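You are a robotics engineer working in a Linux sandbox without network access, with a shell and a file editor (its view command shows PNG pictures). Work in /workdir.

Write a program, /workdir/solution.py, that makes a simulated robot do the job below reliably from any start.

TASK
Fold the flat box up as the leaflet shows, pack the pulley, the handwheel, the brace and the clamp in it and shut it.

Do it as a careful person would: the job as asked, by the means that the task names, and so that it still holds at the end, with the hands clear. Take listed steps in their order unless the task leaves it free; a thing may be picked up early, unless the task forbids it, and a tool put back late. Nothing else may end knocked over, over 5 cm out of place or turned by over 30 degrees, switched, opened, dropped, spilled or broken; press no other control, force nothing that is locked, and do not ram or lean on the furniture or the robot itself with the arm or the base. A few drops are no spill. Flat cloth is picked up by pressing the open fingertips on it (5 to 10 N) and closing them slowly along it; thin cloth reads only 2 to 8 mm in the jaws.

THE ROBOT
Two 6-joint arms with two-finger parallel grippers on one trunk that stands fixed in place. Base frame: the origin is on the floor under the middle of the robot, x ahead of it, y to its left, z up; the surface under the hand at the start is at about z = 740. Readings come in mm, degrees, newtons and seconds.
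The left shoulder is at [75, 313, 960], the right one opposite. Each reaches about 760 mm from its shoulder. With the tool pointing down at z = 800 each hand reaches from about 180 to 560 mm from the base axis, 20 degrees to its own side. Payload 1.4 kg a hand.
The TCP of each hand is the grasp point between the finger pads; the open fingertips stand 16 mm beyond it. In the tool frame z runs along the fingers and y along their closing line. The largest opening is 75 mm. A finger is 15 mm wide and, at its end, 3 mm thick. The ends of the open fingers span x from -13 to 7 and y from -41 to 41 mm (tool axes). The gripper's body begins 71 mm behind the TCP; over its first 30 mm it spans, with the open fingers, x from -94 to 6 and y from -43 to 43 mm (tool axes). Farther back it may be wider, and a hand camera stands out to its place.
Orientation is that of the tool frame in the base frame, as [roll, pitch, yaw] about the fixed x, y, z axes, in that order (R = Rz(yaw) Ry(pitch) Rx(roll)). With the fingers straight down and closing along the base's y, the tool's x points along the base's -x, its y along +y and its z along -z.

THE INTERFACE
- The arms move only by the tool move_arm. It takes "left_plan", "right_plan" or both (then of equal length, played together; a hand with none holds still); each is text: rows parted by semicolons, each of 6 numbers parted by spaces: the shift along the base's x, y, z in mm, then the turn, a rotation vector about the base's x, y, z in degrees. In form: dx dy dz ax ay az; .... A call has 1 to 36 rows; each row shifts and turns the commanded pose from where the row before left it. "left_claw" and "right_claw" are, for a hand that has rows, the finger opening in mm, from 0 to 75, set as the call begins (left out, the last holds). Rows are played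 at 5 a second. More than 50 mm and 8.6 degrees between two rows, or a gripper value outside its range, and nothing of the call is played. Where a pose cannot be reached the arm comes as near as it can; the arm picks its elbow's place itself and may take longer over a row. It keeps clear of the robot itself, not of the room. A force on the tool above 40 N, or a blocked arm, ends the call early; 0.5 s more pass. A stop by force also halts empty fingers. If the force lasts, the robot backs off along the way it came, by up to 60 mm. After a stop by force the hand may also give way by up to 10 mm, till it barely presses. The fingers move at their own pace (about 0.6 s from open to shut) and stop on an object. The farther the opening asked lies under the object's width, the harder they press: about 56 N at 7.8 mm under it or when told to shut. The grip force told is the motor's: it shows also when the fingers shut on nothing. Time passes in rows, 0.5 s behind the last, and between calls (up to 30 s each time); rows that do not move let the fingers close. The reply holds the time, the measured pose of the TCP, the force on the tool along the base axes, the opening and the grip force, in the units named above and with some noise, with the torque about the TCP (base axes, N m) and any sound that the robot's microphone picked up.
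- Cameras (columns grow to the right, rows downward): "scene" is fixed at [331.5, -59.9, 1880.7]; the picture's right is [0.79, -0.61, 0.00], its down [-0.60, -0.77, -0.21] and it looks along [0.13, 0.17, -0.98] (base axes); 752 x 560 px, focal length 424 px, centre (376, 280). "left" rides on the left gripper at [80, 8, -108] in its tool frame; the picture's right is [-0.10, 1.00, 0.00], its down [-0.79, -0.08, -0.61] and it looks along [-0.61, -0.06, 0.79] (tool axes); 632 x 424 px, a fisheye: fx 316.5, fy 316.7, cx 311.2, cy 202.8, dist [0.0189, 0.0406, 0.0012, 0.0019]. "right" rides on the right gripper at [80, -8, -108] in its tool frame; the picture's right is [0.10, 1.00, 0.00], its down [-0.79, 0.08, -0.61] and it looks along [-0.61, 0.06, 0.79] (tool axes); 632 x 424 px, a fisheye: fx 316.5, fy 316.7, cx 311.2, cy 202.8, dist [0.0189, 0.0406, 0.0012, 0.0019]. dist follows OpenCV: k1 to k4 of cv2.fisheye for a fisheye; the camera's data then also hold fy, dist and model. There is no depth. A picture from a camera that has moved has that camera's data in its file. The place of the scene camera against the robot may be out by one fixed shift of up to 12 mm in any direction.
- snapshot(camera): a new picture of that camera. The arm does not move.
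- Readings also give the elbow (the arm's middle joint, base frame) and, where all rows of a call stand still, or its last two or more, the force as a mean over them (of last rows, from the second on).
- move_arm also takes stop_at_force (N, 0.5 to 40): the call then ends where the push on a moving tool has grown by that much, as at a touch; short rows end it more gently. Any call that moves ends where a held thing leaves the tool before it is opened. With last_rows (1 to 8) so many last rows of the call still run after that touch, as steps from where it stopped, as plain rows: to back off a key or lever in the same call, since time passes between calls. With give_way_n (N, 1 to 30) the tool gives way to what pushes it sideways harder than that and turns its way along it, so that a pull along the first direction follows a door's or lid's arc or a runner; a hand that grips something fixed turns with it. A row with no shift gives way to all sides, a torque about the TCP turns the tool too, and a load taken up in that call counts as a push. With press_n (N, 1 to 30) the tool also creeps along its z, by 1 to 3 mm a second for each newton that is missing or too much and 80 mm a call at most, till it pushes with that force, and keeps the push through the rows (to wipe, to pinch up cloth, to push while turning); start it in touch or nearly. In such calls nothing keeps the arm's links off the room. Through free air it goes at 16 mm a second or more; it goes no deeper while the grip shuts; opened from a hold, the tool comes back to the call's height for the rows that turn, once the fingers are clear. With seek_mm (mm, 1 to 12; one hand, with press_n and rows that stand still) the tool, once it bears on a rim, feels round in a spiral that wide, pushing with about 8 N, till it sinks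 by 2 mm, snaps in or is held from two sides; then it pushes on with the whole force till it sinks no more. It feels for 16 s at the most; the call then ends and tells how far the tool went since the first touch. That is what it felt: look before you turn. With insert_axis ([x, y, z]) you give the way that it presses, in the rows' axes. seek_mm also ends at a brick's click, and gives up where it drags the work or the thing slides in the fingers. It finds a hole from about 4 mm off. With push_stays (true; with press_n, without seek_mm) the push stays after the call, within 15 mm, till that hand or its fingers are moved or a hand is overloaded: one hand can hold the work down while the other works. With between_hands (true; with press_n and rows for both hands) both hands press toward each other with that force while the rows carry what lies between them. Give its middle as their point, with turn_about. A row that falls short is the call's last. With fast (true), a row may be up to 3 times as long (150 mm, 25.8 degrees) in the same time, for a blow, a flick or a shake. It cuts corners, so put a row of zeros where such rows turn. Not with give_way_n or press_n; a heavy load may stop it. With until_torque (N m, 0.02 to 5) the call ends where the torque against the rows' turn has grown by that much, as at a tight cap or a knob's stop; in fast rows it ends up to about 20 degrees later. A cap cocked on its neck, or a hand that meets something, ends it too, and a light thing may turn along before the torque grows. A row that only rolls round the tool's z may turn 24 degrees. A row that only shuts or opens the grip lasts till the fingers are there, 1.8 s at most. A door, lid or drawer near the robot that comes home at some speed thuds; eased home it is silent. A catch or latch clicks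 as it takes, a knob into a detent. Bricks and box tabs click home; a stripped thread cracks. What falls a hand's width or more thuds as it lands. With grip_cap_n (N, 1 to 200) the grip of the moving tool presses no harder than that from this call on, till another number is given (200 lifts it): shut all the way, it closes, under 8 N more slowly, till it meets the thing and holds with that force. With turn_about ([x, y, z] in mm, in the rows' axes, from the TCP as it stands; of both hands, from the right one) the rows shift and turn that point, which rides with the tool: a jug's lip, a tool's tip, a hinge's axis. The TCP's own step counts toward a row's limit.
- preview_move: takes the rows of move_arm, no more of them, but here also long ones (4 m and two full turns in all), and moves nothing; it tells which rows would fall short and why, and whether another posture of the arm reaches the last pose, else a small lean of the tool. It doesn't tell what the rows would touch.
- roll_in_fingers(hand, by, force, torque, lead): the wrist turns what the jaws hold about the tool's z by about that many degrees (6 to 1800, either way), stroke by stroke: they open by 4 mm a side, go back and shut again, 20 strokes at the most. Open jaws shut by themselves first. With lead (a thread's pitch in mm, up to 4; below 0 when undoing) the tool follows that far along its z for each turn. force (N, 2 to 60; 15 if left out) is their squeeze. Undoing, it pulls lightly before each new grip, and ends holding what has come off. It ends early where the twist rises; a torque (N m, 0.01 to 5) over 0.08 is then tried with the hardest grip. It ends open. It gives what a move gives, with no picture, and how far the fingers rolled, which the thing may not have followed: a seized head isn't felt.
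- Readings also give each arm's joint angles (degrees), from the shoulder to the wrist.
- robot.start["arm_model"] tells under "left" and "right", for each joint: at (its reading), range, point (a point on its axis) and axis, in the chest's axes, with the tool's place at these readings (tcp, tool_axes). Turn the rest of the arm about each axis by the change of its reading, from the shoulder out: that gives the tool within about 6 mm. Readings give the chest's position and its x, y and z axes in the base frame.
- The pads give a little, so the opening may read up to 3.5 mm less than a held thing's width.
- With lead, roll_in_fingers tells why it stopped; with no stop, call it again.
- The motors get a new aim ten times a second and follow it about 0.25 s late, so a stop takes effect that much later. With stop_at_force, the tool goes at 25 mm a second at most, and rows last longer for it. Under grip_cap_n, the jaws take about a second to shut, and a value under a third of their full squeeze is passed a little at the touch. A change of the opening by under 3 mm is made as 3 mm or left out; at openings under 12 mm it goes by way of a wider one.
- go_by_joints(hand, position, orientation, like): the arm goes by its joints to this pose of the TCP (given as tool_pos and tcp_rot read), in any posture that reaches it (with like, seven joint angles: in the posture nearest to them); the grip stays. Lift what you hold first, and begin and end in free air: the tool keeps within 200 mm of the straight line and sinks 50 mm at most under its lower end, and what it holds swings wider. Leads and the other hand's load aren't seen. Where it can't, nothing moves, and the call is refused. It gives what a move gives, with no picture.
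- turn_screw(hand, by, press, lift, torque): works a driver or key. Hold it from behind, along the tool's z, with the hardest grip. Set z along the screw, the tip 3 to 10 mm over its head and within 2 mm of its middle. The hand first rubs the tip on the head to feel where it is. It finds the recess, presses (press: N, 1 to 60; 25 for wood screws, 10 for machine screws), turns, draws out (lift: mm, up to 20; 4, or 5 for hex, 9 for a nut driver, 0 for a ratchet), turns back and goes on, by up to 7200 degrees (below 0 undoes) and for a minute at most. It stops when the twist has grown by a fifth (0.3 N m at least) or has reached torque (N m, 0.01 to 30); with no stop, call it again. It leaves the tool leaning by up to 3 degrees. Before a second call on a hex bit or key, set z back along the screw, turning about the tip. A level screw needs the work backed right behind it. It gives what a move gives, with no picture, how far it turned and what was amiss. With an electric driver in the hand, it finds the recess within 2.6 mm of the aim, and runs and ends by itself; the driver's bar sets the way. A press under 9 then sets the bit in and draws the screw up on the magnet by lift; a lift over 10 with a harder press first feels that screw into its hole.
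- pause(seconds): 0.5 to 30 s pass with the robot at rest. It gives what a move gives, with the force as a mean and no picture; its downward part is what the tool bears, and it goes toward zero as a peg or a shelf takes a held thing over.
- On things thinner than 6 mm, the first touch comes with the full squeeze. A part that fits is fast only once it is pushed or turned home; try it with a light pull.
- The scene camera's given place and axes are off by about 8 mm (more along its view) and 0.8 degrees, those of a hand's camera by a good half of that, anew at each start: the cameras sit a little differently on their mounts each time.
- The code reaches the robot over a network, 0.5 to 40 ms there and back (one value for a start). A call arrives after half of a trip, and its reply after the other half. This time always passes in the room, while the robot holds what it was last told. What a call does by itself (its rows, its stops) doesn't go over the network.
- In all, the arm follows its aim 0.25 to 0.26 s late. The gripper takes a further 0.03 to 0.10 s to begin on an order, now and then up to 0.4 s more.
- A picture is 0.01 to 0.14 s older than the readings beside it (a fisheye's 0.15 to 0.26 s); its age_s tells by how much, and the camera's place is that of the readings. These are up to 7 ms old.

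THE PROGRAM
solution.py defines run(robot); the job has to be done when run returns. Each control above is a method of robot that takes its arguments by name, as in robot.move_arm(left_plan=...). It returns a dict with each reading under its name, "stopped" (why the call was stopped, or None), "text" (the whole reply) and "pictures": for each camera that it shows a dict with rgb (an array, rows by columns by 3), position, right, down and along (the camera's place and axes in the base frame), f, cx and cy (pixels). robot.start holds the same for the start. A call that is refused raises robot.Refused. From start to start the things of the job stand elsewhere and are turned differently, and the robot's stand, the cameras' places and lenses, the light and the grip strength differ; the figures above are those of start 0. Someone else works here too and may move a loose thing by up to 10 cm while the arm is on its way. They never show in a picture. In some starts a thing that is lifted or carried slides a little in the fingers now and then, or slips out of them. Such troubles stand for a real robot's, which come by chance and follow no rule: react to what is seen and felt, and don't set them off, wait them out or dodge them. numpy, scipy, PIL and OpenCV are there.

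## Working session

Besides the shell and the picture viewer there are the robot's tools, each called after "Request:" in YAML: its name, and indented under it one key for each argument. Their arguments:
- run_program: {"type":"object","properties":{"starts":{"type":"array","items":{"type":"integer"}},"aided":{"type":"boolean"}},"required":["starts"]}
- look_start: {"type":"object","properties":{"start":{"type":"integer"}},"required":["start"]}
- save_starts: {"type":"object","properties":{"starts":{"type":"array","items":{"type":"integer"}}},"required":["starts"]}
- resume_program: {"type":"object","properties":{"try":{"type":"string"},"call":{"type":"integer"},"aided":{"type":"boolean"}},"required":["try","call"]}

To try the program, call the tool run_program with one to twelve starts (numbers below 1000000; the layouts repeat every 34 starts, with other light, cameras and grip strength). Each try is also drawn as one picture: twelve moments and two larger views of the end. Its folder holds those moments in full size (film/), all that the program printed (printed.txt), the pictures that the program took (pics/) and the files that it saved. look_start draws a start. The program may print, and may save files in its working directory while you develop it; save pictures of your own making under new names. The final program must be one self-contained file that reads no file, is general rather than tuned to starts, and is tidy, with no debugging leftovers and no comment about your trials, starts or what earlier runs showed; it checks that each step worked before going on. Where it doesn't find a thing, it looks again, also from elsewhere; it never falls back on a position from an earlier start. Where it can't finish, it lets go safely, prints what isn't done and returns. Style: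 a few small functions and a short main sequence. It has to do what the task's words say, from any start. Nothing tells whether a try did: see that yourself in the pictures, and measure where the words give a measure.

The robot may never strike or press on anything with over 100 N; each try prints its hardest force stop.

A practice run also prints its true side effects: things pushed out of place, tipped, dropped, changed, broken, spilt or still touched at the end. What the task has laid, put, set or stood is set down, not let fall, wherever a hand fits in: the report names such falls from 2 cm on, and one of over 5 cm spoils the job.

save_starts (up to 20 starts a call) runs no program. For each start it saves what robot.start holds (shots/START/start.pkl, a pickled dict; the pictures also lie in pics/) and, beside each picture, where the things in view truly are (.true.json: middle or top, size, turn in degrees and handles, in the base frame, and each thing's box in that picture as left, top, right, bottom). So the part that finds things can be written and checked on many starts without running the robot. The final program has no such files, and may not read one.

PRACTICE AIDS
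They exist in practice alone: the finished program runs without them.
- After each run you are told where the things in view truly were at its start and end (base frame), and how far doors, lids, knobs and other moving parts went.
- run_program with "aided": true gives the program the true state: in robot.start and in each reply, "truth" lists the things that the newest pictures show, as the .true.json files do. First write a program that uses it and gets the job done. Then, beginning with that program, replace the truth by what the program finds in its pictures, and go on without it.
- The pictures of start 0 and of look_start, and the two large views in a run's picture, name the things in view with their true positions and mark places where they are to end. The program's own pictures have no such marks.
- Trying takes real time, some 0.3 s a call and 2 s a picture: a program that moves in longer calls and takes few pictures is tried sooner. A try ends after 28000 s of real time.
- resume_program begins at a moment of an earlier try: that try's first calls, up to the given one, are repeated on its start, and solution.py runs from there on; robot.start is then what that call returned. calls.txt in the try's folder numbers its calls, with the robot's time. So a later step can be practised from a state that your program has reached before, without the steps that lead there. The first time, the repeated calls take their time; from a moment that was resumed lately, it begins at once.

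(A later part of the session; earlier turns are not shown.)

```bash
cd /workdir; cat src/e_table.py src/f_survey.py src/g_crease.py
```

```text
# ---------------------------------------------------------------- what lies on the table

PARTS = {'pulley': (1.27, 0.0), 'handwheel': (-0.86, 0.41), 'brace': (-0.58, -0.46), 'clamp': (1.23, 0.40)}
PART_TOP, TRAY_SIZE = 22.0, 170.0


def cells(points):
    """Columns and rows of base-frame points in a view from above."""
    return np.round((np.asarray(points)[..., 1::-1] + [800, 0]) / 4).astype(np.int32)


def coloured_like(pic, part):
    """Which pixels of a picture have a part's colour, strong or pale."""
    colour = np.array(PARTS[part]) * [1, 2]
    seen = pic.colour * [1, 2]
    strength = seen @ colour / (colour @ colour)
    off = np.linalg.norm(seen - strength[..., None] * colour, axis=2)
    return ((strength > 0.5) & (off < 0.1 + 0.25 * strength) & (pic.light > 18)).astype(np.float32)


def spots_of(belief, pic, part):
    """Middles of the patches in a picture that have a part's colour and size."""
    mask = (belief.from_above(pic, coloured_like(pic, part), PART_TOP - 4) > 0.4).astype(np.uint8)
    mask = cv2.morphologyEx(mask, cv2.MORPH_CLOSE, np.ones((4, 4), np.uint8), anchor=(1, 1))
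    _, _, stats, middles = cv2.connectedComponentsWithStats(mask)
    return [np.array([4 * v, 4 * u - 800]) for (u, v), (_, _, w, h, area) in zip(middles, stats)
            if area > 15 and 6 < max(w, h) < 21]


def parts_in(belief, pic):
    """The places of the four parts if a picture shows them together, else None."""
    groups = np.array(list(product(*(spots_of(belief, pic, part) for part in PARTS))))
    if len(groups):
        spread = np.linalg.norm(groups - groups.mean(1, keepdims=True), axis=2).max(1)
        if spread.min() < 130:
            return dict(zip(PARTS, groups[spread.argmin()]))
    return None


def front_edge(belief, pics):
    """The x at which the bright table top begins."""
    light = np.hstack([belief.from_above(pic, np.where(pic.kind > 0, 0, pic.light), 0)[:, 75:275] for pic in pics])
    with np.errstate(all='ignore'):
        rise = np.where((light[6:] > 62) & (light[:-6] > 5), np.log(light[6:] / light[:-6]), np.nan)[:85]
    steep = np.array([(row > 0.2).sum() / max(np.isfinite(row).sum(), 40) for row in rise])
    return 4.0 * np.nonzero(steep >= 0.8 * min(steep.max(), 0.7))[0].max() + 4


def coloured_cells(belief, pic):
    """The cells in which a picture shows neither table nor card, but something of strong colour."""
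    warm, green = pic.colour[..., 0], pic.colour[..., 1]
    odd = ((warm > 0.85) | (warm < -0.4) | (np.abs(green) > 0.25)) & (pic.light > 20)
    odd = belief.from_above(pic, odd.astype(np.float32), 10) > 0.6
    return cv2.morphologyEx(odd.astype(np.uint8), cv2.MORPH_OPEN, np.ones((3, 3), np.uint8))


def clutter_in(belief, pics, parts):
    """Cells that coloured things, the parts' tray or the robot's stand take up."""
    clutter = np.max([coloured_cells(belief, pic) for pic in pics], 0)
    middle, _, turn = cv2.minAreaRect(cells(list(parts.values())))
    corners = cv2.boxPoints((middle, (TRAY_SIZE / 4, TRAY_SIZE / 4), turn))
    return cv2.fillPoly(cv2.circle(clutter, (200, 0), 22, 1, -1), [corners.round().astype(np.int32)], 1)


# ---------------------------------------------------------------- finding things and sliding the blank

MIDDLE = np.array([0, 70.0, 0])  # of the flat blank
PRESS, PULL = 7, 6  # the fingertips' push onto the card, and along it


def lookouts(job, hand):
    """Pictures of the table: the scene camera's, and then those of a hand's camera from several places."""
    job.home('right')
    job.home('left')
    yield job.picture('scene')
    for heading in SIDE[hand] * np.array([-20, -50, 12]):
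        job.fly(hand, ([60, 300 * SIDE[hand], 1000] + 245 * rot(Z, heading) @ X, upright(heading)), 75, 220)
        yield job.picture(hand)


def find_box(job):
    """Finds the box anew, wherever it is; gives the picture that shows it."""
    for pic in lookouts(job, 'right'):
        score = job.belief.search([pic], range(0, 360, 3))
        trace(job, 'search', pic.name, round(score, 2))  # dev
        if score > (0.75 if pic.name == 'scene' else 0.4) and job.belief.match(pic, {}):
            trace_look(job, pic.name + ' ' + job.belief.told)  # dev
            return pic
    raise Failed('the box is not to be seen')


def calibrate(job, hand, target):
    """Shows a hand's camera the box from several sides, which tells the errors of arm and camera."""
    pics = []
    for turn, lean in ((0, 0), (-65, -18), (65, 18)):
        way = job.heading(hand, target)
        job.hover(hand, job.view(hand, target, (way + turn, way + turn / 2), 150, lean), 75)
        pics.append(job.picture(hand))
        job.belief.fit_fingertips(pics[-1], job.width(hand))
        need(job.belief.fit(pics[-1]) > AGREES, 'the box is not as expected')
        trace_look(job, hand)  # dev
    return pics


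def find_parts(job):
    for pic in lookouts(job, 'left'):
        parts = parts_in(job.belief, pic)
        if parts:
            return parts
    raise Failed('the parts are not to be seen')


def map_room(job, pics):
    """Adds what these pictures show to the map of how far each place is from the nearest thing."""
    clutter = clutter_in(job.belief, pics, job.parts)
    room = cv2.distanceTransform(1 - clutter, cv2.DIST_L2, 5) - cv2.distanceTransform(clutter, cv2.DIST_L2, 5)
    job.room = np.minimum(job.room, 4 * room)
    cv2.imwrite('map.png', np.maximum(job.belief.from_above(pics[0], pics[0].data['rgb'])[..., ::-1], (job.room < 0)[..., None] * np.uint8([255, 0, 0]))[::-1, ::-1])  # dev


def survey(job):
    """Finds the box, the parts, the table's edge and whatever is in the way."""
    find_box(job)
    close_ups = calibrate(job, 'right', MIDDLE[:2])
    job.home('right')
    overviews = [job.belief.picture('scene', job.robot.start['pictures']['scene']), job.picture('scene')]
    job.belief.fit(overviews[0])
    job.edge, job.parts = front_edge(job.belief, overviews), find_parts(job)
    map_room(job, overviews + close_ups)
    trace(job, 'edge', job.edge, 'parts', np.mean(list(job.parts.values()), 0))  # dev


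def calibrate_left(job):
    job.home('right')
    calibrate(job, 'left', (0, -80))


def footprint(job, extra=()):
    """Points of the box that lie low, and extra ones, in the box frame."""
    points = (job.box.rims()[0][::3] - job.box.centre) @ job.box.R
    return np.array([*points[points[:, 2] < 25, :2], *extra])


def placed(poses, points):
    """Where points of the box lie, as x + iy, for poses (x, y, yaw) of it."""
    return poses[..., :1] + 1j * poses[..., 1:2] + np.exp(1j * np.radians(poses[..., 2:])) * (points @ [1, 1j])


def room_at(job, spots):
    return map_coordinates(job.room, [spots.real / 4, (spots.imag + 800) / 4], order=1, mode='nearest')


def crowding(job, poses, points, gap=12):
    """For poses of the box, how much nearer than a gap these points of it come to what else is there."""
    return (np.maximum(gap - room_at(job, placed(poses, points)), 0) ** 2).sum(-1)


class Place(NamedTuple):
    """Where the box is wanted, so that both arms reach what they work on."""
    x: float
    y: float
    yaw: float
    inset: float  # how far inside the table's edge it has to be
    extra: tuple = ()  # more points of the box frame that need room
    give: tuple = (0, 1, 0)  # how x, y and yaw go together where it has to keep clear of something


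def free_pose(job, place):
    """The free pose that is nearest to a wanted place."""
    aside = np.arange(-240, 121, 4)
    poses = place[:3] + np.outer(aside, place.give)
    poses[:, 0] = np.maximum(poses[:, 0], job.edge + place.inset)
    return poses[(5 * crowding(job, poses, footprint(job, place.extra)) + aside ** 2 / 4).argmin()]


def room_to_turn(job, goal):
    """The shift that gives the blank room to turn about its middle on its way to a goal."""
    here, points = job.belief.x[PLACE], footprint(job)
    turns = np.array([[*((rot(Z, here[2]) - rot(Z, here[2] + angle)) @ MIDDLE)[:2], angle]
                      for angle in np.linspace(0, wrap(goal[2] - here[2]), 12)])
    least_x = max(job.edge + 40, 248) + min(1.1 * abs(turns[-1, 2]), 70)

    def cost(shift):
        poses = here + [*shift, 0] + turns
        x, y = job.box(*MIDDLE)[:2] + shift
        unfit = max(least_x - x, np.hypot(x - 60, y - 300) - 655, np.hypot(x - 60, y + 300) - 510, 0)
        rest = np.array([*(goal - poses[-1])[:2], 0])
        way = np.r_[np.linspace(here, poses[0], 5)[1:-1], poses, np.linspace(poses[-1], poses[-1] + rest, 4)[1:]]
        return (2 * crowding(job, way, points, 40).mean() + 3 * unfit ** 2
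                + np.abs(shift).sum() + 200 * any(shift) + np.abs(rest).sum() / 2)
    return min(product(range(-240, 121, 20), range(-200, 241, 40)), key=cost)


def stroke(job, ways, claw):
    """Presses the card down with the fingertips and draws it along a way, with one hand or both."""
    for hand, way in ways.items():
        (job.approach if hand == 'right' else job.hover)(hand, way[0].by(35 * Z), claw)
    poses = {}
    for hand, way in ways.items():
        job.move(hand, [way[0].by(5 * Z)])
        steps = np.diff([touch.point for touch in way], axis=0)
        pulls = PULL * steps / np.linalg.norm(steps, axis=1, keepdims=True)
        touches = [way[0]] * 5 + [touch.pushing(*pull) for touch, pull in zip(way, [pulls[0], *pulls])] + [way[-1]]
        poses[hand] = [job.command(hand, touch.by(5 * Z)) for touch in touches]
    job.play(poses, 8, 8, 0, press_n=PRESS, insert_axis=[0, 0, -1])
    trace(job, job.now['text'][:400].replace('\n', ' | ') if job.now['stopped'] else '')  # dev
    job.aim.update({hand: job.reading(hand) for hand in ways})
    job.play({hand: [(job.aim[hand][0] + 60 * Z, job.aim[hand][1])] for hand in ways}, 12, 8, 0)


def spin(job, turn):
    """Turns the blank about its middle, with the fingertips of the hands on either side of that."""
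    def way(hand, lean):
        half = np.sign(turn) * min(0.55 * abs(turn) + 3.5, 33)  # the fingertips slip and give a little
        arc = np.linspace(-half, half, 6) + 88 - job.box.yaw
        spots = [MIDDLE + 3 * Z + 122 * SIDE[hand] * rot(Z, angle) @ X for angle in arc]
        return [Touch(spot, rot(Z, job.heading(hand, spot[:2])) @ rot(Y, -lean) @ DOWN) for spot in spots]
    job.home('right')
    stroke(job, {hand: way(*job.choose(hand, product([hand], (10, 0, 20, -12, 30, -24, 43)), way, 10)) for hand in SIDE}, 0)
    job.home('left')
    find_box(job)


def drag(job, shift):
    """Shifts the blank, with both fingertips of the right hand on its floor."""
    shift = job.box.R.T @ [*shift, 0]

    def way(spot, lean, angle, flip):
        touch = Plane(spot, (rot(Z, 90 + angle) @ shift)[:2] / np.linalg.norm(shift), flip, lean)(0, 3, 0)
        return [touch.by(k * shift) for k in (0, 0.5, 1)]
    spots = (0, 35), (-55, 35), (55, 35), (0, -40), (0, 180)
    options = product(spots, (0, 15, -15, 28, -28), (0, 30, -30, 60, -60), (1, -1))
    best = job.choose('right', options, lambda *option: [t.by(z * Z) for t in way(*option) for z in (0, 110)], 12)
    stroke(job, {'right': way(*best)}, 66)
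    job.belief.x[PLACE] += job.box.R @ shift
    job.belief.loosen(PLACE, [8, 8, 4])
    job.hover('right', job.view('right', (0, 40), range(0, 360, 45)))
    job.look('right')


def brush_back(job, place, way):
    """Brushes a cloth back along a way, if it has come off its place on the table along with the blank."""
    heading = np.degrees(np.arctan2(way[1], way[0])) - job.box.yaw
    for rounds_left in (3, 2, 1, 0):
        job.hover('right', job.view('right', job.spot(place - 110 * way)[:2], heading + np.array([0, 30, -30])), 60)
        pic = job.look('right')
        strayed = np.argwhere(coloured_cells(job.belief, pic) * (job.room > 40)) * 4 - [0, 800]
        strayed = strayed[np.linalg.norm(strayed - (place - 70 * way), axis=1) < 120]
        trace(job, 'strayed', len(strayed), len(strayed) and room_at(job, strayed @ [1, 1j]).max())  # dev
        if len(strayed) < 25 or not rounds_left:
            return map_room(job, [pic])
        start = strayed.mean(0) + way * (((strayed - strayed.mean(0)) @ way).min() - 25)
        end = start + way * (15 + room_at(job, strayed @ [1, 1j]).max())

        def touches(lean):
            R = rot(Z, heading) @ rot(Y, -lean) @ DOWN
            return [Touch(job.spot(at) + z * Z, R) for at, z in ((start, 60), (start, 8), (end, 8), (end - 25 * way, 70))]
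        path = touches(*job.choose('right', product((15, 30, 0, 45)), touches))
        job.hover('right', path[0])
        job.move('right', path[1:], step=8)
        job.belief.loosen(PLACE, [10, 10, 3])


def pull_clear(job):
    """Draws the blank straight away from anything that touches it."""
    here, points = job.belief.x[PLACE], footprint(job)
    spots = placed(here, points)
    touched = spots[room_at(job, spots) < 6]

    def cost(shift):
        short = max(job.edge + 60, 280) - job.box(0, 35, 0)[0] - shift[0]
        return crowding(job, np.linspace(here, here + shift, 8), points, 50).mean() + 200 * max(short, 0)
    if len(touched):
        shift = min((rot(Z, angle) @ X * 120 for angle in range(0, 360, 10)), key=cost)[:2]
        drag(job, shift)
        brush_back(job, np.array([touched.real.mean(), touched.imag.mean()]), -shift / 120)


def slide(job, goal):
    """Slides the flat blank on the table to a pose."""
    job.home('left')
    for _ in range(16):
        miss = goal - job.belief.x[PLACE]
        trace(job, 'slide', job.belief.x[PLACE], job.box(*MIDDLE)[:2], goal, job.robot.place())  # dev
        if abs(wrap(miss[2])) > 6:
            shift = room_to_turn(job, goal)
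            if any(shift):
                drag(job, shift)
            else:
                spin(job, wrap(miss[2]))
        elif abs(miss[0]) > 12 or abs(miss[1]) > 20:
            drag(job, miss[:2])
        else:
            return
    raise Failed('the blank does not slide into place')


# ---------------------------------------------------------------- the side walls

WALL = 48.2  # from a side's hinge to its edge


def pin(job, x, y, force, width=75):
    """Presses the card down with both left fingertips, as near to a spot as they reach; gives the touch."""
    def pressed(nearer, heading):
        R = rot(Z, heading) @ rot(X, 43) @ upright(90)
        return [Touch((x, y - nearer, 3.5), R, (0, -force / 7, -force)), Touch((x, y - nearer, 45) - 20 * R[:, 2], R)]
    touch, above = pressed(*job.choose('left', product(range(0, 121, 20), (0, 12, 24)), pressed))
    job.approach('left', above, width)
    job.move('left', [touch.pushing(0, 0, 0), touch])
    need(job.push('left')[2] < -0.4 * force, 'the hand does not hold the card down')
    return touch


def unpin(job, touch):
    job.move('left', [touch.pushing(0, 0, 0), Touch(touch.point - 40 * touch.R[:, 2] + 50 * Z, touch.R)], step=15)
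    job.home('left')


def bite(job, at, steepest):
    """Prises the edge of a flat panel up with one finger while the other holds the card down; tells whether it did."""
    def pinned(pitch, width):
        return at(inner, level, pitch, -width / 2, (-7, -18))

    def let_go():
        job.move('right', [at(inner, 3, 0, -33, (0, -6)), at(inner, 3, 0, -37.5), at(inner + 2, 22, -4, -37.5)], 75, step=8)
    gap, pitch = 3.5, -4
    for _ in range(4):
        outer, inner = WALL + gap, WALL + gap - 75
        job.move('right', [at(outer, 15, pitch, 37.5), at(outer, 4, pitch, 37.5), at(outer, 0, pitch, 37.5, (0, -2))]
                 + [at(inner, 5.5, pitch, -37.5, (0, -force), 15.5) for force in (9, 16)], step=6)
        before = at.tip(job, 'right', 37.5)[0]
        level = 5.5 - np.clip((23 + job.push('right')[2]) / 4, -4, 2.5)
        job.move('right', [at(inner, level, pitch, -width / 2, (-1, -16), width / 2 - 26) for width in np.linspace(75, 68, 9)],
                 55, cap=10)
        if job.grip('right') > 4:
            break
        stuck = before - at.tip(job, 'right', job.width('right') / 2)[0] < 8
        pitch, gap = (pitch + 1.2, gap - 1) if stuck else (pitch - 1, gap + 2)
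        let_go()
    else:
        return False
    inner, held = at.tip(job, 'right', -job.width('right') / 2)[0] + 1, 0
    for goal, squeeze in ((4, 7), (10, 10), (14, 6), (20, 9))[:4 if steepest > 14 else 3]:
        width = job.width('right')
        job.move('right', [pinned(pitch + (goal - pitch) * k, width - k) for k in (0.25, 0.5, 0.75, 1)], width - squeeze, cap=15)
        pitch, level = goal, level - np.clip((21 + job.push('right')[2]) / 5, -2, 2)
        held += job.grip('right') > 3
    let_go()
    return held >= 2


def on_panel(at, angle, outward, push):
    """The touch of the outer finger on the back of a panel that stands at this angle."""
    c, s = np.cos(np.radians(angle)), np.sin(np.radians(angle))
    pitch = np.interp(angle, [45, 90, 120], [-outward, -min(outward, 5), 0])
    force = push * np.interp(angle, [120, 170], [-1, -0.2]), push * np.interp(angle, [105, 170], [0, -1])
    if angle < 90:
        deep = min(np.interp(angle, [45, 90], [11, 0.31 * WALL]), WALL * s - 1)
        return at(WALL * c + 1.5 + deep * np.tan(np.radians(pitch)), 1.5 + WALL * s - deep, pitch, 30, force)
    return at(0.69 * WALL * c + 1.5 * s, 1.5 + 0.69 * WALL * s - 1.5 * c, pitch, 30, force)


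def felt_angle(job, at):
    """The angle of the panel that the outer finger pushes."""
    x, z = at.tip(job, 'right', job.width('right') / 2)
    if x > 0:
        return np.degrees(np.arccos(min((x - 1.5) / WALL, 1)))
    return np.degrees(np.arctan2(z - 1.5, x) - 3 / np.hypot(x, z))


def push_over(job, at, outward, angle, top=138):
    """Pushes a panel whose edge is off the table up and over to the top angle; gives the angle that it will keep."""
    push = 8
    beside = on_panel(at, angle, outward, 0)
    job.move('right', [at(WALL + 10, 20, -outward, 30), beside.by(7 * at.way), beside], 60, step=8)
    job.move('right', [on_panel(at, angle, outward, push)], step=5)
    for _ in range(12):
        goal = min(angle + 28, top)
        angles = np.linspace(angle, goal, 4)[1:]
        job.move('right', [on_panel(at, a, outward, push) for a in angles], step=4, turn=4, hold=1)
        angle = felt_angle(job, at)
        trace(job, 'push', round(goal), round(push, 1), 'felt', round(angle), 'g', job.grip('right'), job.robot.changes(), job.robot.place())  # dev
        if angle > top - 4 or job.grip('right') < 0.5:
            break
        push = np.clip(push + np.clip((goal - angle) / 9, -4, 2), 4.5, 14)
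    held = job.grip('right') > 0.5
    if held:
        job.wait(10)
    back = [on_panel(at, a, outward, 0) for a in np.linspace(angle, 0.5 * angle, 5)]
    job.move('right', back + [back[-1].by(60 * Z)], step=12)
    return 0.64 * (angle - 10) if held else 12


def measure_fold(job, name, hinge, way):
    """Looks at a panel from inside the box, which shows steep angles, and if it is low from above its hinge."""
    along = np.degrees(np.arctan2(way[1], way[0])) + np.array([90, -90])
    job.belief.loosen(PLACE, [3, 3, 2])
    for inside, claw in ((115, 0), (10, 75)):
        job.hover('right', job.view('right', hinge - inside * way, along), claw)
        job.look('right', {name: range(0, 125, 5)})
        if job.box.fold[name] > 65:
            return


def fold_side(job, name):
    """Folds a flat side so far over that it springs back to nearly upright."""
    way = np.array(PANELS[name][2])
    hinge = 96.5 * way + [0, 45]

    def reach(outward, steepest, lean, flip):
        at = Plane(hinge, way, flip, lean)
        return [at(WALL - 71, 3, steepest, -30, (-7, -18)), at(WALL, 25, -outward, 30, (-8, 0)), at(-25, 15, 0, 30)]
    options = product((12, 8, 4, 0), (20, 14), -way[0] * np.array([18, 10, 0, -10]), (1, -1))
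    outward, steepest, lean, flip = job.choose('right', options, reach, 4)
    at = Plane(hinge, way, flip, lean)
    for _ in range(4):
        angle = job.box.fold[name]
        if angle >= 76:
            return
        job.home('right')
        held = pin(job, -38 * way[0], -60, 22)
        job.approach('right', at(WALL + 10, 25 + angle / 2, -8, 37.5), 75)
        at.origin[2] += job.feel('right', at(WALL - 66, 4.2, 5, -37.5))
        trace(job, 'level', at.origin[2].round(1))  # dev
        job.move('right', [at(WALL + 10, 18, -4, 37.5)])
        if angle > 28 or all(bite(job, at, steepest) for _ in range(2)):
            job.belief.expect({name: push_over(job, at, outward, max(angle, 12))}, 8)
        unpin(job, held)
        measure_fold(job, name, hinge, way)
        trace(job, name, round(job.box.fold[name]), 'truly', job.robot.folds().get(name))  # dev
    need(job.box.fold[name] >= 70, f'the {name} does not stay up')
```

```bash
cd /workdir; cat src/h_walls.py src/i_lid.py
```

```text
# ---------------------------------------------------------------- ears and the double front wall

FRONT = Plane((0, 0), (0, 1), -1, 0)  # the left hand's plane, its camera toward the robot


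def bend(job, name, at, top, rest, early=0):
    """Takes a panel by its faces and swings it to the top angle, from which it springs back to the rest angle.

    at(angle, back) is the right hand's touch on the panel, drawn back by so much.
    """
    angle = max(job.box.fold[name], 0)
    job.move('right', [at(angle)], step=14)
    job.move('right', [at(max(angle, early))], 0, hold=3)
    done = 1 < job.width('right') < 5
    if done:
        done = job.move('right', [at(a) for a in np.linspace(max(angle, early), top, 17)[1:]], hold=1)
        trace(job, name, 'top', job.robot.changes(), job.robot.place())  # dev
        job.wait(10)
        done, angle = done and 1 < job.width('right') < 5, rest
        job.move('right', [at(a) for a in np.linspace(top, rest, 8)[1:]])
    job.move('right', [at(angle), at(angle), at(angle, 56)], 30, step=15)
    need(done, f'the {name} has not followed the fingers')
    job.belief.expect({name: rest - 2}, 4)
    job.belief.loosen(PLACE, [3, 3, 1])


def fold_ear(job, name):
    """Swings an ear inward about its upright hinge while the left hand holds the blank down."""
    side, point, (_, half), _ = PANELS[name]
    end = np.sign(point[0])

    def swing(lean, early, stand, heading):
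        T = rot(-end * Y, max(job.box.fold[side], stand) - 88)

        def at(angle, back=0):
            reach = [0.1 * end * back, 0, 29 + back] + 42 * half * rot(Z, end * half * angle) @ Y
            return Touch([96.5 * end, 81 * half, 1.5] + T @ reach,
                         T @ rot(Z, end * half * max(angle, early)) @ rot(end * X, lean) @ upright(heading))
        return at
    options = sorted(product((0, 10, -10, 20, -20), (0, 15, 30), (80, 90), (90, -90)),
                     key=lambda o: abs(o[0]) / 20 + o[1] / 30 + o[2] / 15)
    option = job.choose('right', options, lambda *o: [swing(*o)(0, 52), swing(*o)(85, 56), *map(swing(*o), range(0, 153, 19))], 4)
    job.home('right')
    held = pin(job, *((-60 * end, -165) if half < 0 else (0, -100)), 12, 50)
    at, early = swing(*option), option[1]
    job.approach('right', at(job.box.fold[name], 52), 60)
    bend(job, name, at, *((154, 94) if half > 0 else (146, 85)), early)
    unpin(job, held)
    job.belief.loosen(ANGLES[FOLDS.index(side)], 2)


# the planes in which each hand may take a wall by its faces: the near side wall, and the double front wall
HOLDS = {'right': [((96.5, 50), (1, 0), 1, lean) for lean in (-30, -20, -10, 0)],
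         'left': [((x, -80.7), (0, -1), 1, lean) for lean, x in product((0, -12, -24, -34), (0, 25, 50))]}


def wall_touches(*plane):
    """The touches by which a hand comes down to a wall, holds it, and leaves it."""
    return [Plane(*plane)(x, z, 0) for x, z in ((10, 80), (10, 18), (0, 18), (6, 80))]


def hold_wall(job, hand, plane=None):
    """Takes a wall by its faces; gives the touch."""
    above, beside, touch, _ = wall_touches(*plane or job.choose(hand, HOLDS[hand], wall_touches))
    job.approach(hand, above, 56)
    job.move(hand, [beside, touch], step=14)
    job.move(hand, [touch], 0, hold=3)
    thinnest, thickest = (1, 5) if hand == 'right' else (6, 14)
    need(thinnest < job.width(hand) < thickest, 'the wall is not in the fingers')
    return touch


def let_wall_go(job, hand, touch):
    job.move(hand, [touch])
    job.move(hand, [touch, touch, touch.by(62 * Z)], 40, step=14)


def carry(job, hand, goal):
    """Lifts the box a little by a wall and sets it down at a pose, or as near to it as one hold allows."""
    def poses(share):
        here = job.belief.x[PLACE]
        return np.linspace(here, here + share * np.r_[(goal - here)[:2], wrap(goal[2] - here[2])], 7)

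    def touches(share, plane):
        return [job.riding(touch, pose) for touch in wall_touches(*plane) for pose in poses(share)[::3]]
    job.home(OTHER[hand])
    share, plane = job.choose(hand, product((1, 0.6, 0.35), HOLDS[hand]), touches, 3)
    touch, way = hold_wall(job, hand, plane), poses(share)
    job.move(hand, [job.riding(touch.by(15 * Z), pose) for pose in way], step=12, turn=4, hold=1)
    job.belief.x[PLACE] = way[-1]
    let_wall_go(job, hand, touch)
    job.belief.loosen(PLACE, [5, 5, 3])
    job.look(hand)


def sweep_up(job, hand, wall, raised, under, top):
    """Slips shut fingers under a flat panel while the other hand raises the box, and sweeps the panel up to an angle.

    under(angle, out) is the fingers' touch under the panel, so far out toward its edge.
    """
    holder, outside = OTHER[hand], under(0, 45)
    job.approach(hand, outside.by(60 * Z), 0)
    job.move(hand, [outside.by(20 * Z)], step=14, other=[raised])
    job.move(hand, [outside, under(0)], step=12)
    job.move(hand, [under(4), under(8)], other=[wall, wall.pushing(0, 0, -14)])
    trace(job, 'under', job.robot.changes(), job.robot.place())  # dev
    job.move(hand, [under(angle) for angle in np.linspace(8, top, 13)[1:]], step=14, hold=1)
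    trace(job, 'sweep', job.robot.changes(), job.robot.place())  # dev
    job.wait(10)
    job.move(hand, [*(under(k * top) for k in (0.85, 0.7, 0.55, 0.4)), under(0.3 * top, 35)], step=14)
    let_wall_go(job, holder, wall)
    job.home(holder)
    job.belief.loosen(PLACE, [4, 4, 1.5])


def raise_front(job):
    """Sweeps the front panel upright, so that it stays half way up."""
    def under(angle, out=0):
        c, s = np.cos(np.radians(angle)), np.sin(np.radians(angle))
        return FRONT(-84 - (80 + out) * c, max((80 + out) * s - 3 * c, 0) + 8 * c * c, 55 - angle / 15, 0, (2 * s, 2 * s * c))
    if job.box.fold['front'] < 35:
        wall = hold_wall(job, 'right')
        sweep_up(job, 'left', wall, wall.by(42 * Z), under, 95)
        job.hover('left', job.view('left', (0, -90), (0, 180, 30, 150)))
        job.belief.loosen(ANGLES[[FOLDS.index('rim'), FOLDS.index('inner')]], 3)
        job.look('left', {'front': range(0, 95, 5)})
        job.home('left')
    need(job.box.fold['front'] > 35, 'the front wall does not stay up')


def on_inner(at, wall, angle, along, pitch, width, push, inward=0):
    """The touch of the inner finger on the inner wall, along from the top of the front wall, at these angles of both."""
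    wall, angle = np.radians([wall, angle])
    normal = np.array([np.sin(angle), np.cos(angle)])
    y, z = [-84 - 48.5 * np.cos(wall) - along * np.cos(angle), 3 + 48.5 * np.sin(wall) + along * np.sin(angle)] - 3 * normal
    return at(y, z, pitch, width / 2, push * normal + [inward, 0])


ROLL = [[(65, 70, 36, 48, 30, 1)],
        [(70, 75, 36, 46, 46, 1)] * 2,
        [(72, 77, 36, 45, 62, 1)] * 2,
        [(90, 95, 42, 45, 62, 4), (90, 120, 41, 42, 62, 6), (88, 145, 39, 38, 62, 6)],
        [(82, 160, 38, 34, 62, 6), (78, 177, 37, 28, 52, 6)],
        [(78, 200, 36, 18, 42, 7, 2)],
        [(80, 225, 35, 10, 33, 7, 5)]]


def seat_tabs(job, at, heard):
    """Squeezes the inner wall against the outer one, and strokes it down with less and less squeeze till its tabs click."""
    job.move('left', [at(-52, 10, 0, 18)], 36, step=8)
    job.move('left', [at(-60, 10, 0, 13), at(-66, 12, -4, 10), at(-76, 17, -8, 5)], 0, step=8, hold=3)
    if 6 < job.width('left') < 14:
        job.move('left', [at(-76, 22, 0, 5)], 0, cap=14, hold=3)
        for squeeze, z in ((14, 18), (10, 15), (7, 12), (4, 9)):
            if job.clicks == heard:
                job.move('left', [at(-76, z, 0, 5, (0, -squeeze))], 0, cap=squeeze, step=2, hold=3)
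    job.move('left', [at(-61, 12, 0, 20)], 40, hold=3)


def press_rim(job):
    """Presses on the top of the double wall with the back of a finger."""
    touch = FRONT(-38, 36, 48)
    job.hover('left', touch.by(45 * Z), 0, 80)
    job.move('left', [touch, touch.pushing(0, 0, -20)], step=8, hold=2)
    trace(job, 'rim', job.push('left'), job.clicks, job.robot.changes(), job.robot.place())  # dev
    job.move('left', [touch, touch.by(45 * Z)])


def roll_front(job):
    """Rolls the inner wall over the ears and down into the box, and presses it till its tabs click."""
    wall, angle, heard = hold_wall(job, 'right'), job.box.fold['front'], job.clicks
    at = job.plane('left', lambda at: [at(-76, 17, -8, 5), at(-52, 10, 0, 18), at(-61, 80, 0, 20)])
    first = on_inner(at, angle, angle, 36, 50, 30, 0)
    job.approach('left', first.by([0, -45, 5]), 30)
    job.move('left', [first.by([0, -30, -6]), first])
    for stage in ROLL:
        job.move('left', [on_inner(at, *place) for place in stage], stage[-1][4], step=8)
        trace(job, 'roll', job.robot.changes(), job.robot.place())  # dev
    job.move('left', [at(-66, 21, 3, 11, (2, -4))], 22, step=8)
    for _ in range(6):
        seat_tabs(job, at, heard)
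        job.move('left', [at(-61, 80, 0, 20)], step=20)
        press_rim(job)
        if job.clicks > heard:
            break
        job.move('left', [at(-61, 80, 0, 20), at(-61, 12, 0, 20)], 40, step=14)
    let_wall_go(job, 'right', wall)
    job.home('right')
    need(job.clicks > heard, 'the tabs of the front wall have not clicked')
    job.belief.expect({'front': 90, 'rim': 90, 'inner': 90, 'near front ear': 90, 'far front ear': 90, 'near side': 89, 'far side': 89}, 1.5)
    job.hover('left', job.view('left', (0, -60), (0, 180, 30, 150)))
    job.belief.loosen(PLACE, [4, 4, 1.5])
    job.look('left')


# ---------------------------------------------------------------- back wall and lid

def lid_point(back, lid, along):
    """y and z of the point of the lid that lies along from its hinge, with back wall and lid at these angles."""
    a, b = np.radians([back, back + lid])
    return np.array([84 + 48 * np.cos(a) + along * np.cos(b), 1.5 + 48 * np.sin(a) + along * np.sin(b)])


def look_at_lid(job):
    """Looks at back wall and lid from the side; gives how far the lid is from lying shut."""
    job.belief.loosen(PLACE, [3, 3, 1])
    job.hover('right', job.view('right', (30, 110), (180, 210, 150, 240), 240), 75)
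    job.look('right', {'back': range(0, 95, 5), 'lid': range(-5, 100, 5)})
    return 180 - job.box.fold['back'] - job.box.fold['lid']


def raise_lid(job):
    """Sweeps the lid up with the back wall, so far that both stay well off the table."""
    def sweep(at):
        def under(angle, out=0):
            y, z = lid_point(min(0.84 * angle, 90), max(0.16 * angle, angle - 90), 173 + out)
            return at(y, z + max(7 - angle, 0), -52)
        return under
    if job.box.fold['back'] < 30:
        at = job.plane('right', lambda at: [sweep(at)(0, 45).by(60 * Z), *map(sweep(at), range(0, 121, 20))])
        job.home('right')
        wall, tip = hold_wall(job, 'left'), rot(X, 10)
        sweep_up(job, 'right', wall, Touch(wall.point + [0, -3, 2], tip @ wall.R), sweep(at), 120)
        job.belief.expect({'back': 42, 'lid': 10}, 6)
        look_at_lid(job)
    need(job.box.fold['back'] > 30, 'the back wall does not stay up')


def astride(job, name, folds, point, way, camera):
    """The touch with a panel between the fingers at these folds; point and the tool's axes are given on the flat blank."""
    origin, R = Box([0, 0, 0, *{**job.box.fold, **folds}.values()]).frames[name]
    return Touch(origin + R @ point - TABLE * Z, R @ np.c_[camera, np.cross(way, camera), way])


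def bend_on_lid(job, name, swing, options, top, rest):
    """Bends a panel of the raised lid, in the best of some ways, while the left hand holds the box."""
    job.home('right')
    wall = hold_wall(job, 'left')
    look_at_lid(job)
    at = swing(*job.choose('right', options, lambda *o: [swing(*o)(0, 52), swing(*o)(rest, 35), *map(swing(*o), np.linspace(0, top, 6))]))
    job.hover('right', at(job.box.fold[name], 52), 60)
    bend(job, name, at, top, rest)
    let_wall_go(job, 'left', wall)


def fold_wing(job, name):
    """Swings a wing inward, taken from the lid's upper end; where the arm needs it, the lid is raised meanwhile."""
    end = np.sign(PANELS[name][1][0])

    def swing(tilt, rise):
        def at(angle, back=0):
            folds = {name: angle, 'back': job.box.fold['back'] + rise * min(angle / 93, 1)}
            return astride(job, name, folds, [119.5 * end, 253 + back, 0], -R @ Y, -end * R @ X)
        R = rot(Z, -end * tilt)
        return at
    bend_on_lid(job, name, swing, product((30, 20, 45, 10, 0), (0, 20, 40)), 155, 93)


def fold_flap(job):
    """Bends the flap part way in, and lowers the lid a little for the last of it."""
    def swing(tilt, flip):
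        def at(angle, back=0):
            folds = {'flap': angle, 'back': job.box.fold['back'] - max(angle - 58, 0) / 2.5}
            return astride(job, 'flap', folds, [0, 304 + back, 0], -R @ Y, flip * R @ X)
        R = rot(Z, tilt)
        return at
    bend_on_lid(job, 'flap', swing, product((0, 15, -15, 30, -30), (1, -1)), 100, 58)
    job.home('right')


def behind_lid(at, back, lid, along, pitch=50, force=(0, 0)):
    """The touch of the upper of the open fingers on the lid's outside."""
    slope = np.radians(back + lid)
    y, z = lid_point(back, lid, along) + 4 * np.array([np.sin(slope), -np.cos(slope)])
    return at(y, z - 1, -pitch, -37.5, force)


def bracing(at, push):
    """The touch with the lower finger high on the back wall, where the upper one keeps the lid two thirds down."""
    return at(87, 40, -37, 37.5, (-push, -1))


def on_corner(at, lid, flap, push=0):
    """The touch of the half open left fingers astride the lid's front edge, one tip on the lid and one on the flap."""
    c, s = np.cos(np.radians(90 + lid + flap)), np.sin(np.radians(90 + lid + flap))
    y, z = lid_point(90, lid, 158) + [25 * c + 1.5 * s, 25 * s - 1.5 * c]
    pitch = np.degrees(np.arcsin(25 / 32 * np.sin(np.radians(flap)))) + lid - 90
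    return at(y, z, max(pitch, 8), -16, (push, -1))


def on_lid(at, lid, pitch, push):
    """The touch of the farther of the half open left fingers on the lid."""
    y, z = lid_point(90, lid, 131)
    return at(y, z + 1, pitch, 16, (0, -push))


def lower_lid(job):
    """Pushes the back wall upright and the lid well down while the left fingers stop the box; gives the right hand's plane."""
    back, lid = job.box.fold['back'], job.box.fold['lid']
    stages = [(back, lid, 135, 50), (50, 5, 120, 50), (60, 10, 105, 50), (75, 12, 90, 50), (85, 15, 80, 50),
              (90, 22, 75, 50), (90, 35, 72, 46), (90, 48, 69, 41)]

    def way(at):
        return [behind_lid(at, max(a, back), max(b, lid), along, pitch) for a, b, along, pitch in stages] + [bracing(at, 0)]
    at = job.plane('right', lambda at: [way(at)[0].by([0, 60, 10]), *way(at)[::2]])
    stop = FRONT(-86, 36, 50)
    job.approach('left', stop.by([0, -45, 40]), 0)
    job.move('left', [stop.by(-12 * Y), stop])
    job.hover('right', way(at)[0].by([0, 70, 0]), 75)
    job.move('right', way(at), step=8, hold=1)
    trace(job, 'low', job.robot.changes(), job.robot.place())  # dev
    job.move('left', [stop.by(-50 * Y)])
    job.belief.expect({'back': 88, 'lid': 58, 'near back ear': 90, 'far back ear': 90}, 4)
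    job.belief.loosen(PLACE, [2, 5, 1.5])
    job.belief.loosen(ANGLES[FOLDS.index('flap')], 5)
    return at


def tuck_in(job):
    """Lowers the lid, bends its flap inward with a left finger, tucks it in and presses the lid home."""
    behind = lower_lid(job)
    job.hover('left', FRONT(-135, 135, 35), 32)
    job.look('left')
    job.move('right', [bracing(behind, 1)], hold=1)
    trace(job, 'brace', job.robot.changes(), job.robot.place())  # dev
    at = job.plane('left', lambda at: [on_corner(at, 70, 120, 7), on_lid(at, 81, -5, 2), on_lid(at, 91, -8, 6)])
    corners = [on_corner(at, lid, job.box.fold['flap']) for lid in (50, 57, 64, 70)]
    job.move('left', [corners[0].by([0, -35, 10]), *corners], step=8, hold=1)
    trace(job, 'take', job.robot.changes(), job.robot.place())  # dev
    for flap, push in ((78, 2), (100, 5), (120, 7)):
        job.move('left', [on_corner(at, 70, flap, push)], step=5, hold=1, other=[bracing(behind, push)])
        trace(job, 'die', job.robot.changes(), job.robot.place())  # dev
    job.move('left', [on_corner(at, 75, 115, 7), on_corner(at, 79.5, 108, 5)], step=4, hold=1)
    need(job.push('left')[2] > -12, 'the flap does not go in')
    trace(job, 'tuck', job.robot.changes(), job.robot.place())  # dev
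    job.move('left', [on_lid(at, 80, 25, 2), on_lid(at, 80, 10, 2), on_lid(at, 81, -5, 2)], step=6, hold=1)
    trace(job, 'out', job.robot.changes(), job.robot.place())  # dev
    job.move('left', [on_lid(at, 91, -8, 6)], step=4, hold=1)
    trace(job, 'home', job.robot.changes(), job.robot.place())  # dev
    job.wait(10)
    job.move('right', [bracing(behind, 0).by(shift) for shift in ([0, 8, 5], [0, 50, 70])], step=12)
    job.move('left', [on_lid(at, 88, -8, 0), on_lid(at, 88, 0, 0).by([0, -30, 60])], step=8)
    job.belief.expect({'back': 88, 'lid': 92, 'flap': 88, 'near wing': 90, 'far wing': 90}, 3)


def press_lid(job):
    """Presses on the front of a lid that is tucked in."""
    touch = FRONT(-55, 51, 30)
    job.home('right')
    job.hover('left', touch.by(50 * Z), 0)
    job.move('left', [touch, touch.pushing(0, 0, -8)], step=6, hold=8)
    job.move('left', [touch, touch.by(50 * Z)])


def shut(job):
    """Shuts the lid, and sees that it stays shut."""
    for rounds_left in (2, 1, 0):
        job.home('left')
        gape = look_at_lid(job)
        trace(job, 'gape', round(gape, 1), job.robot.folds().get('back', 0) + job.robot.folds().get('lid', 0))  # dev
        if gape < 1.5 or not rounds_left:
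            break
        (press_lid if gape < 12 else tuck_in)(job)
    need(gape < 5, 'the lid does not stay shut')
```

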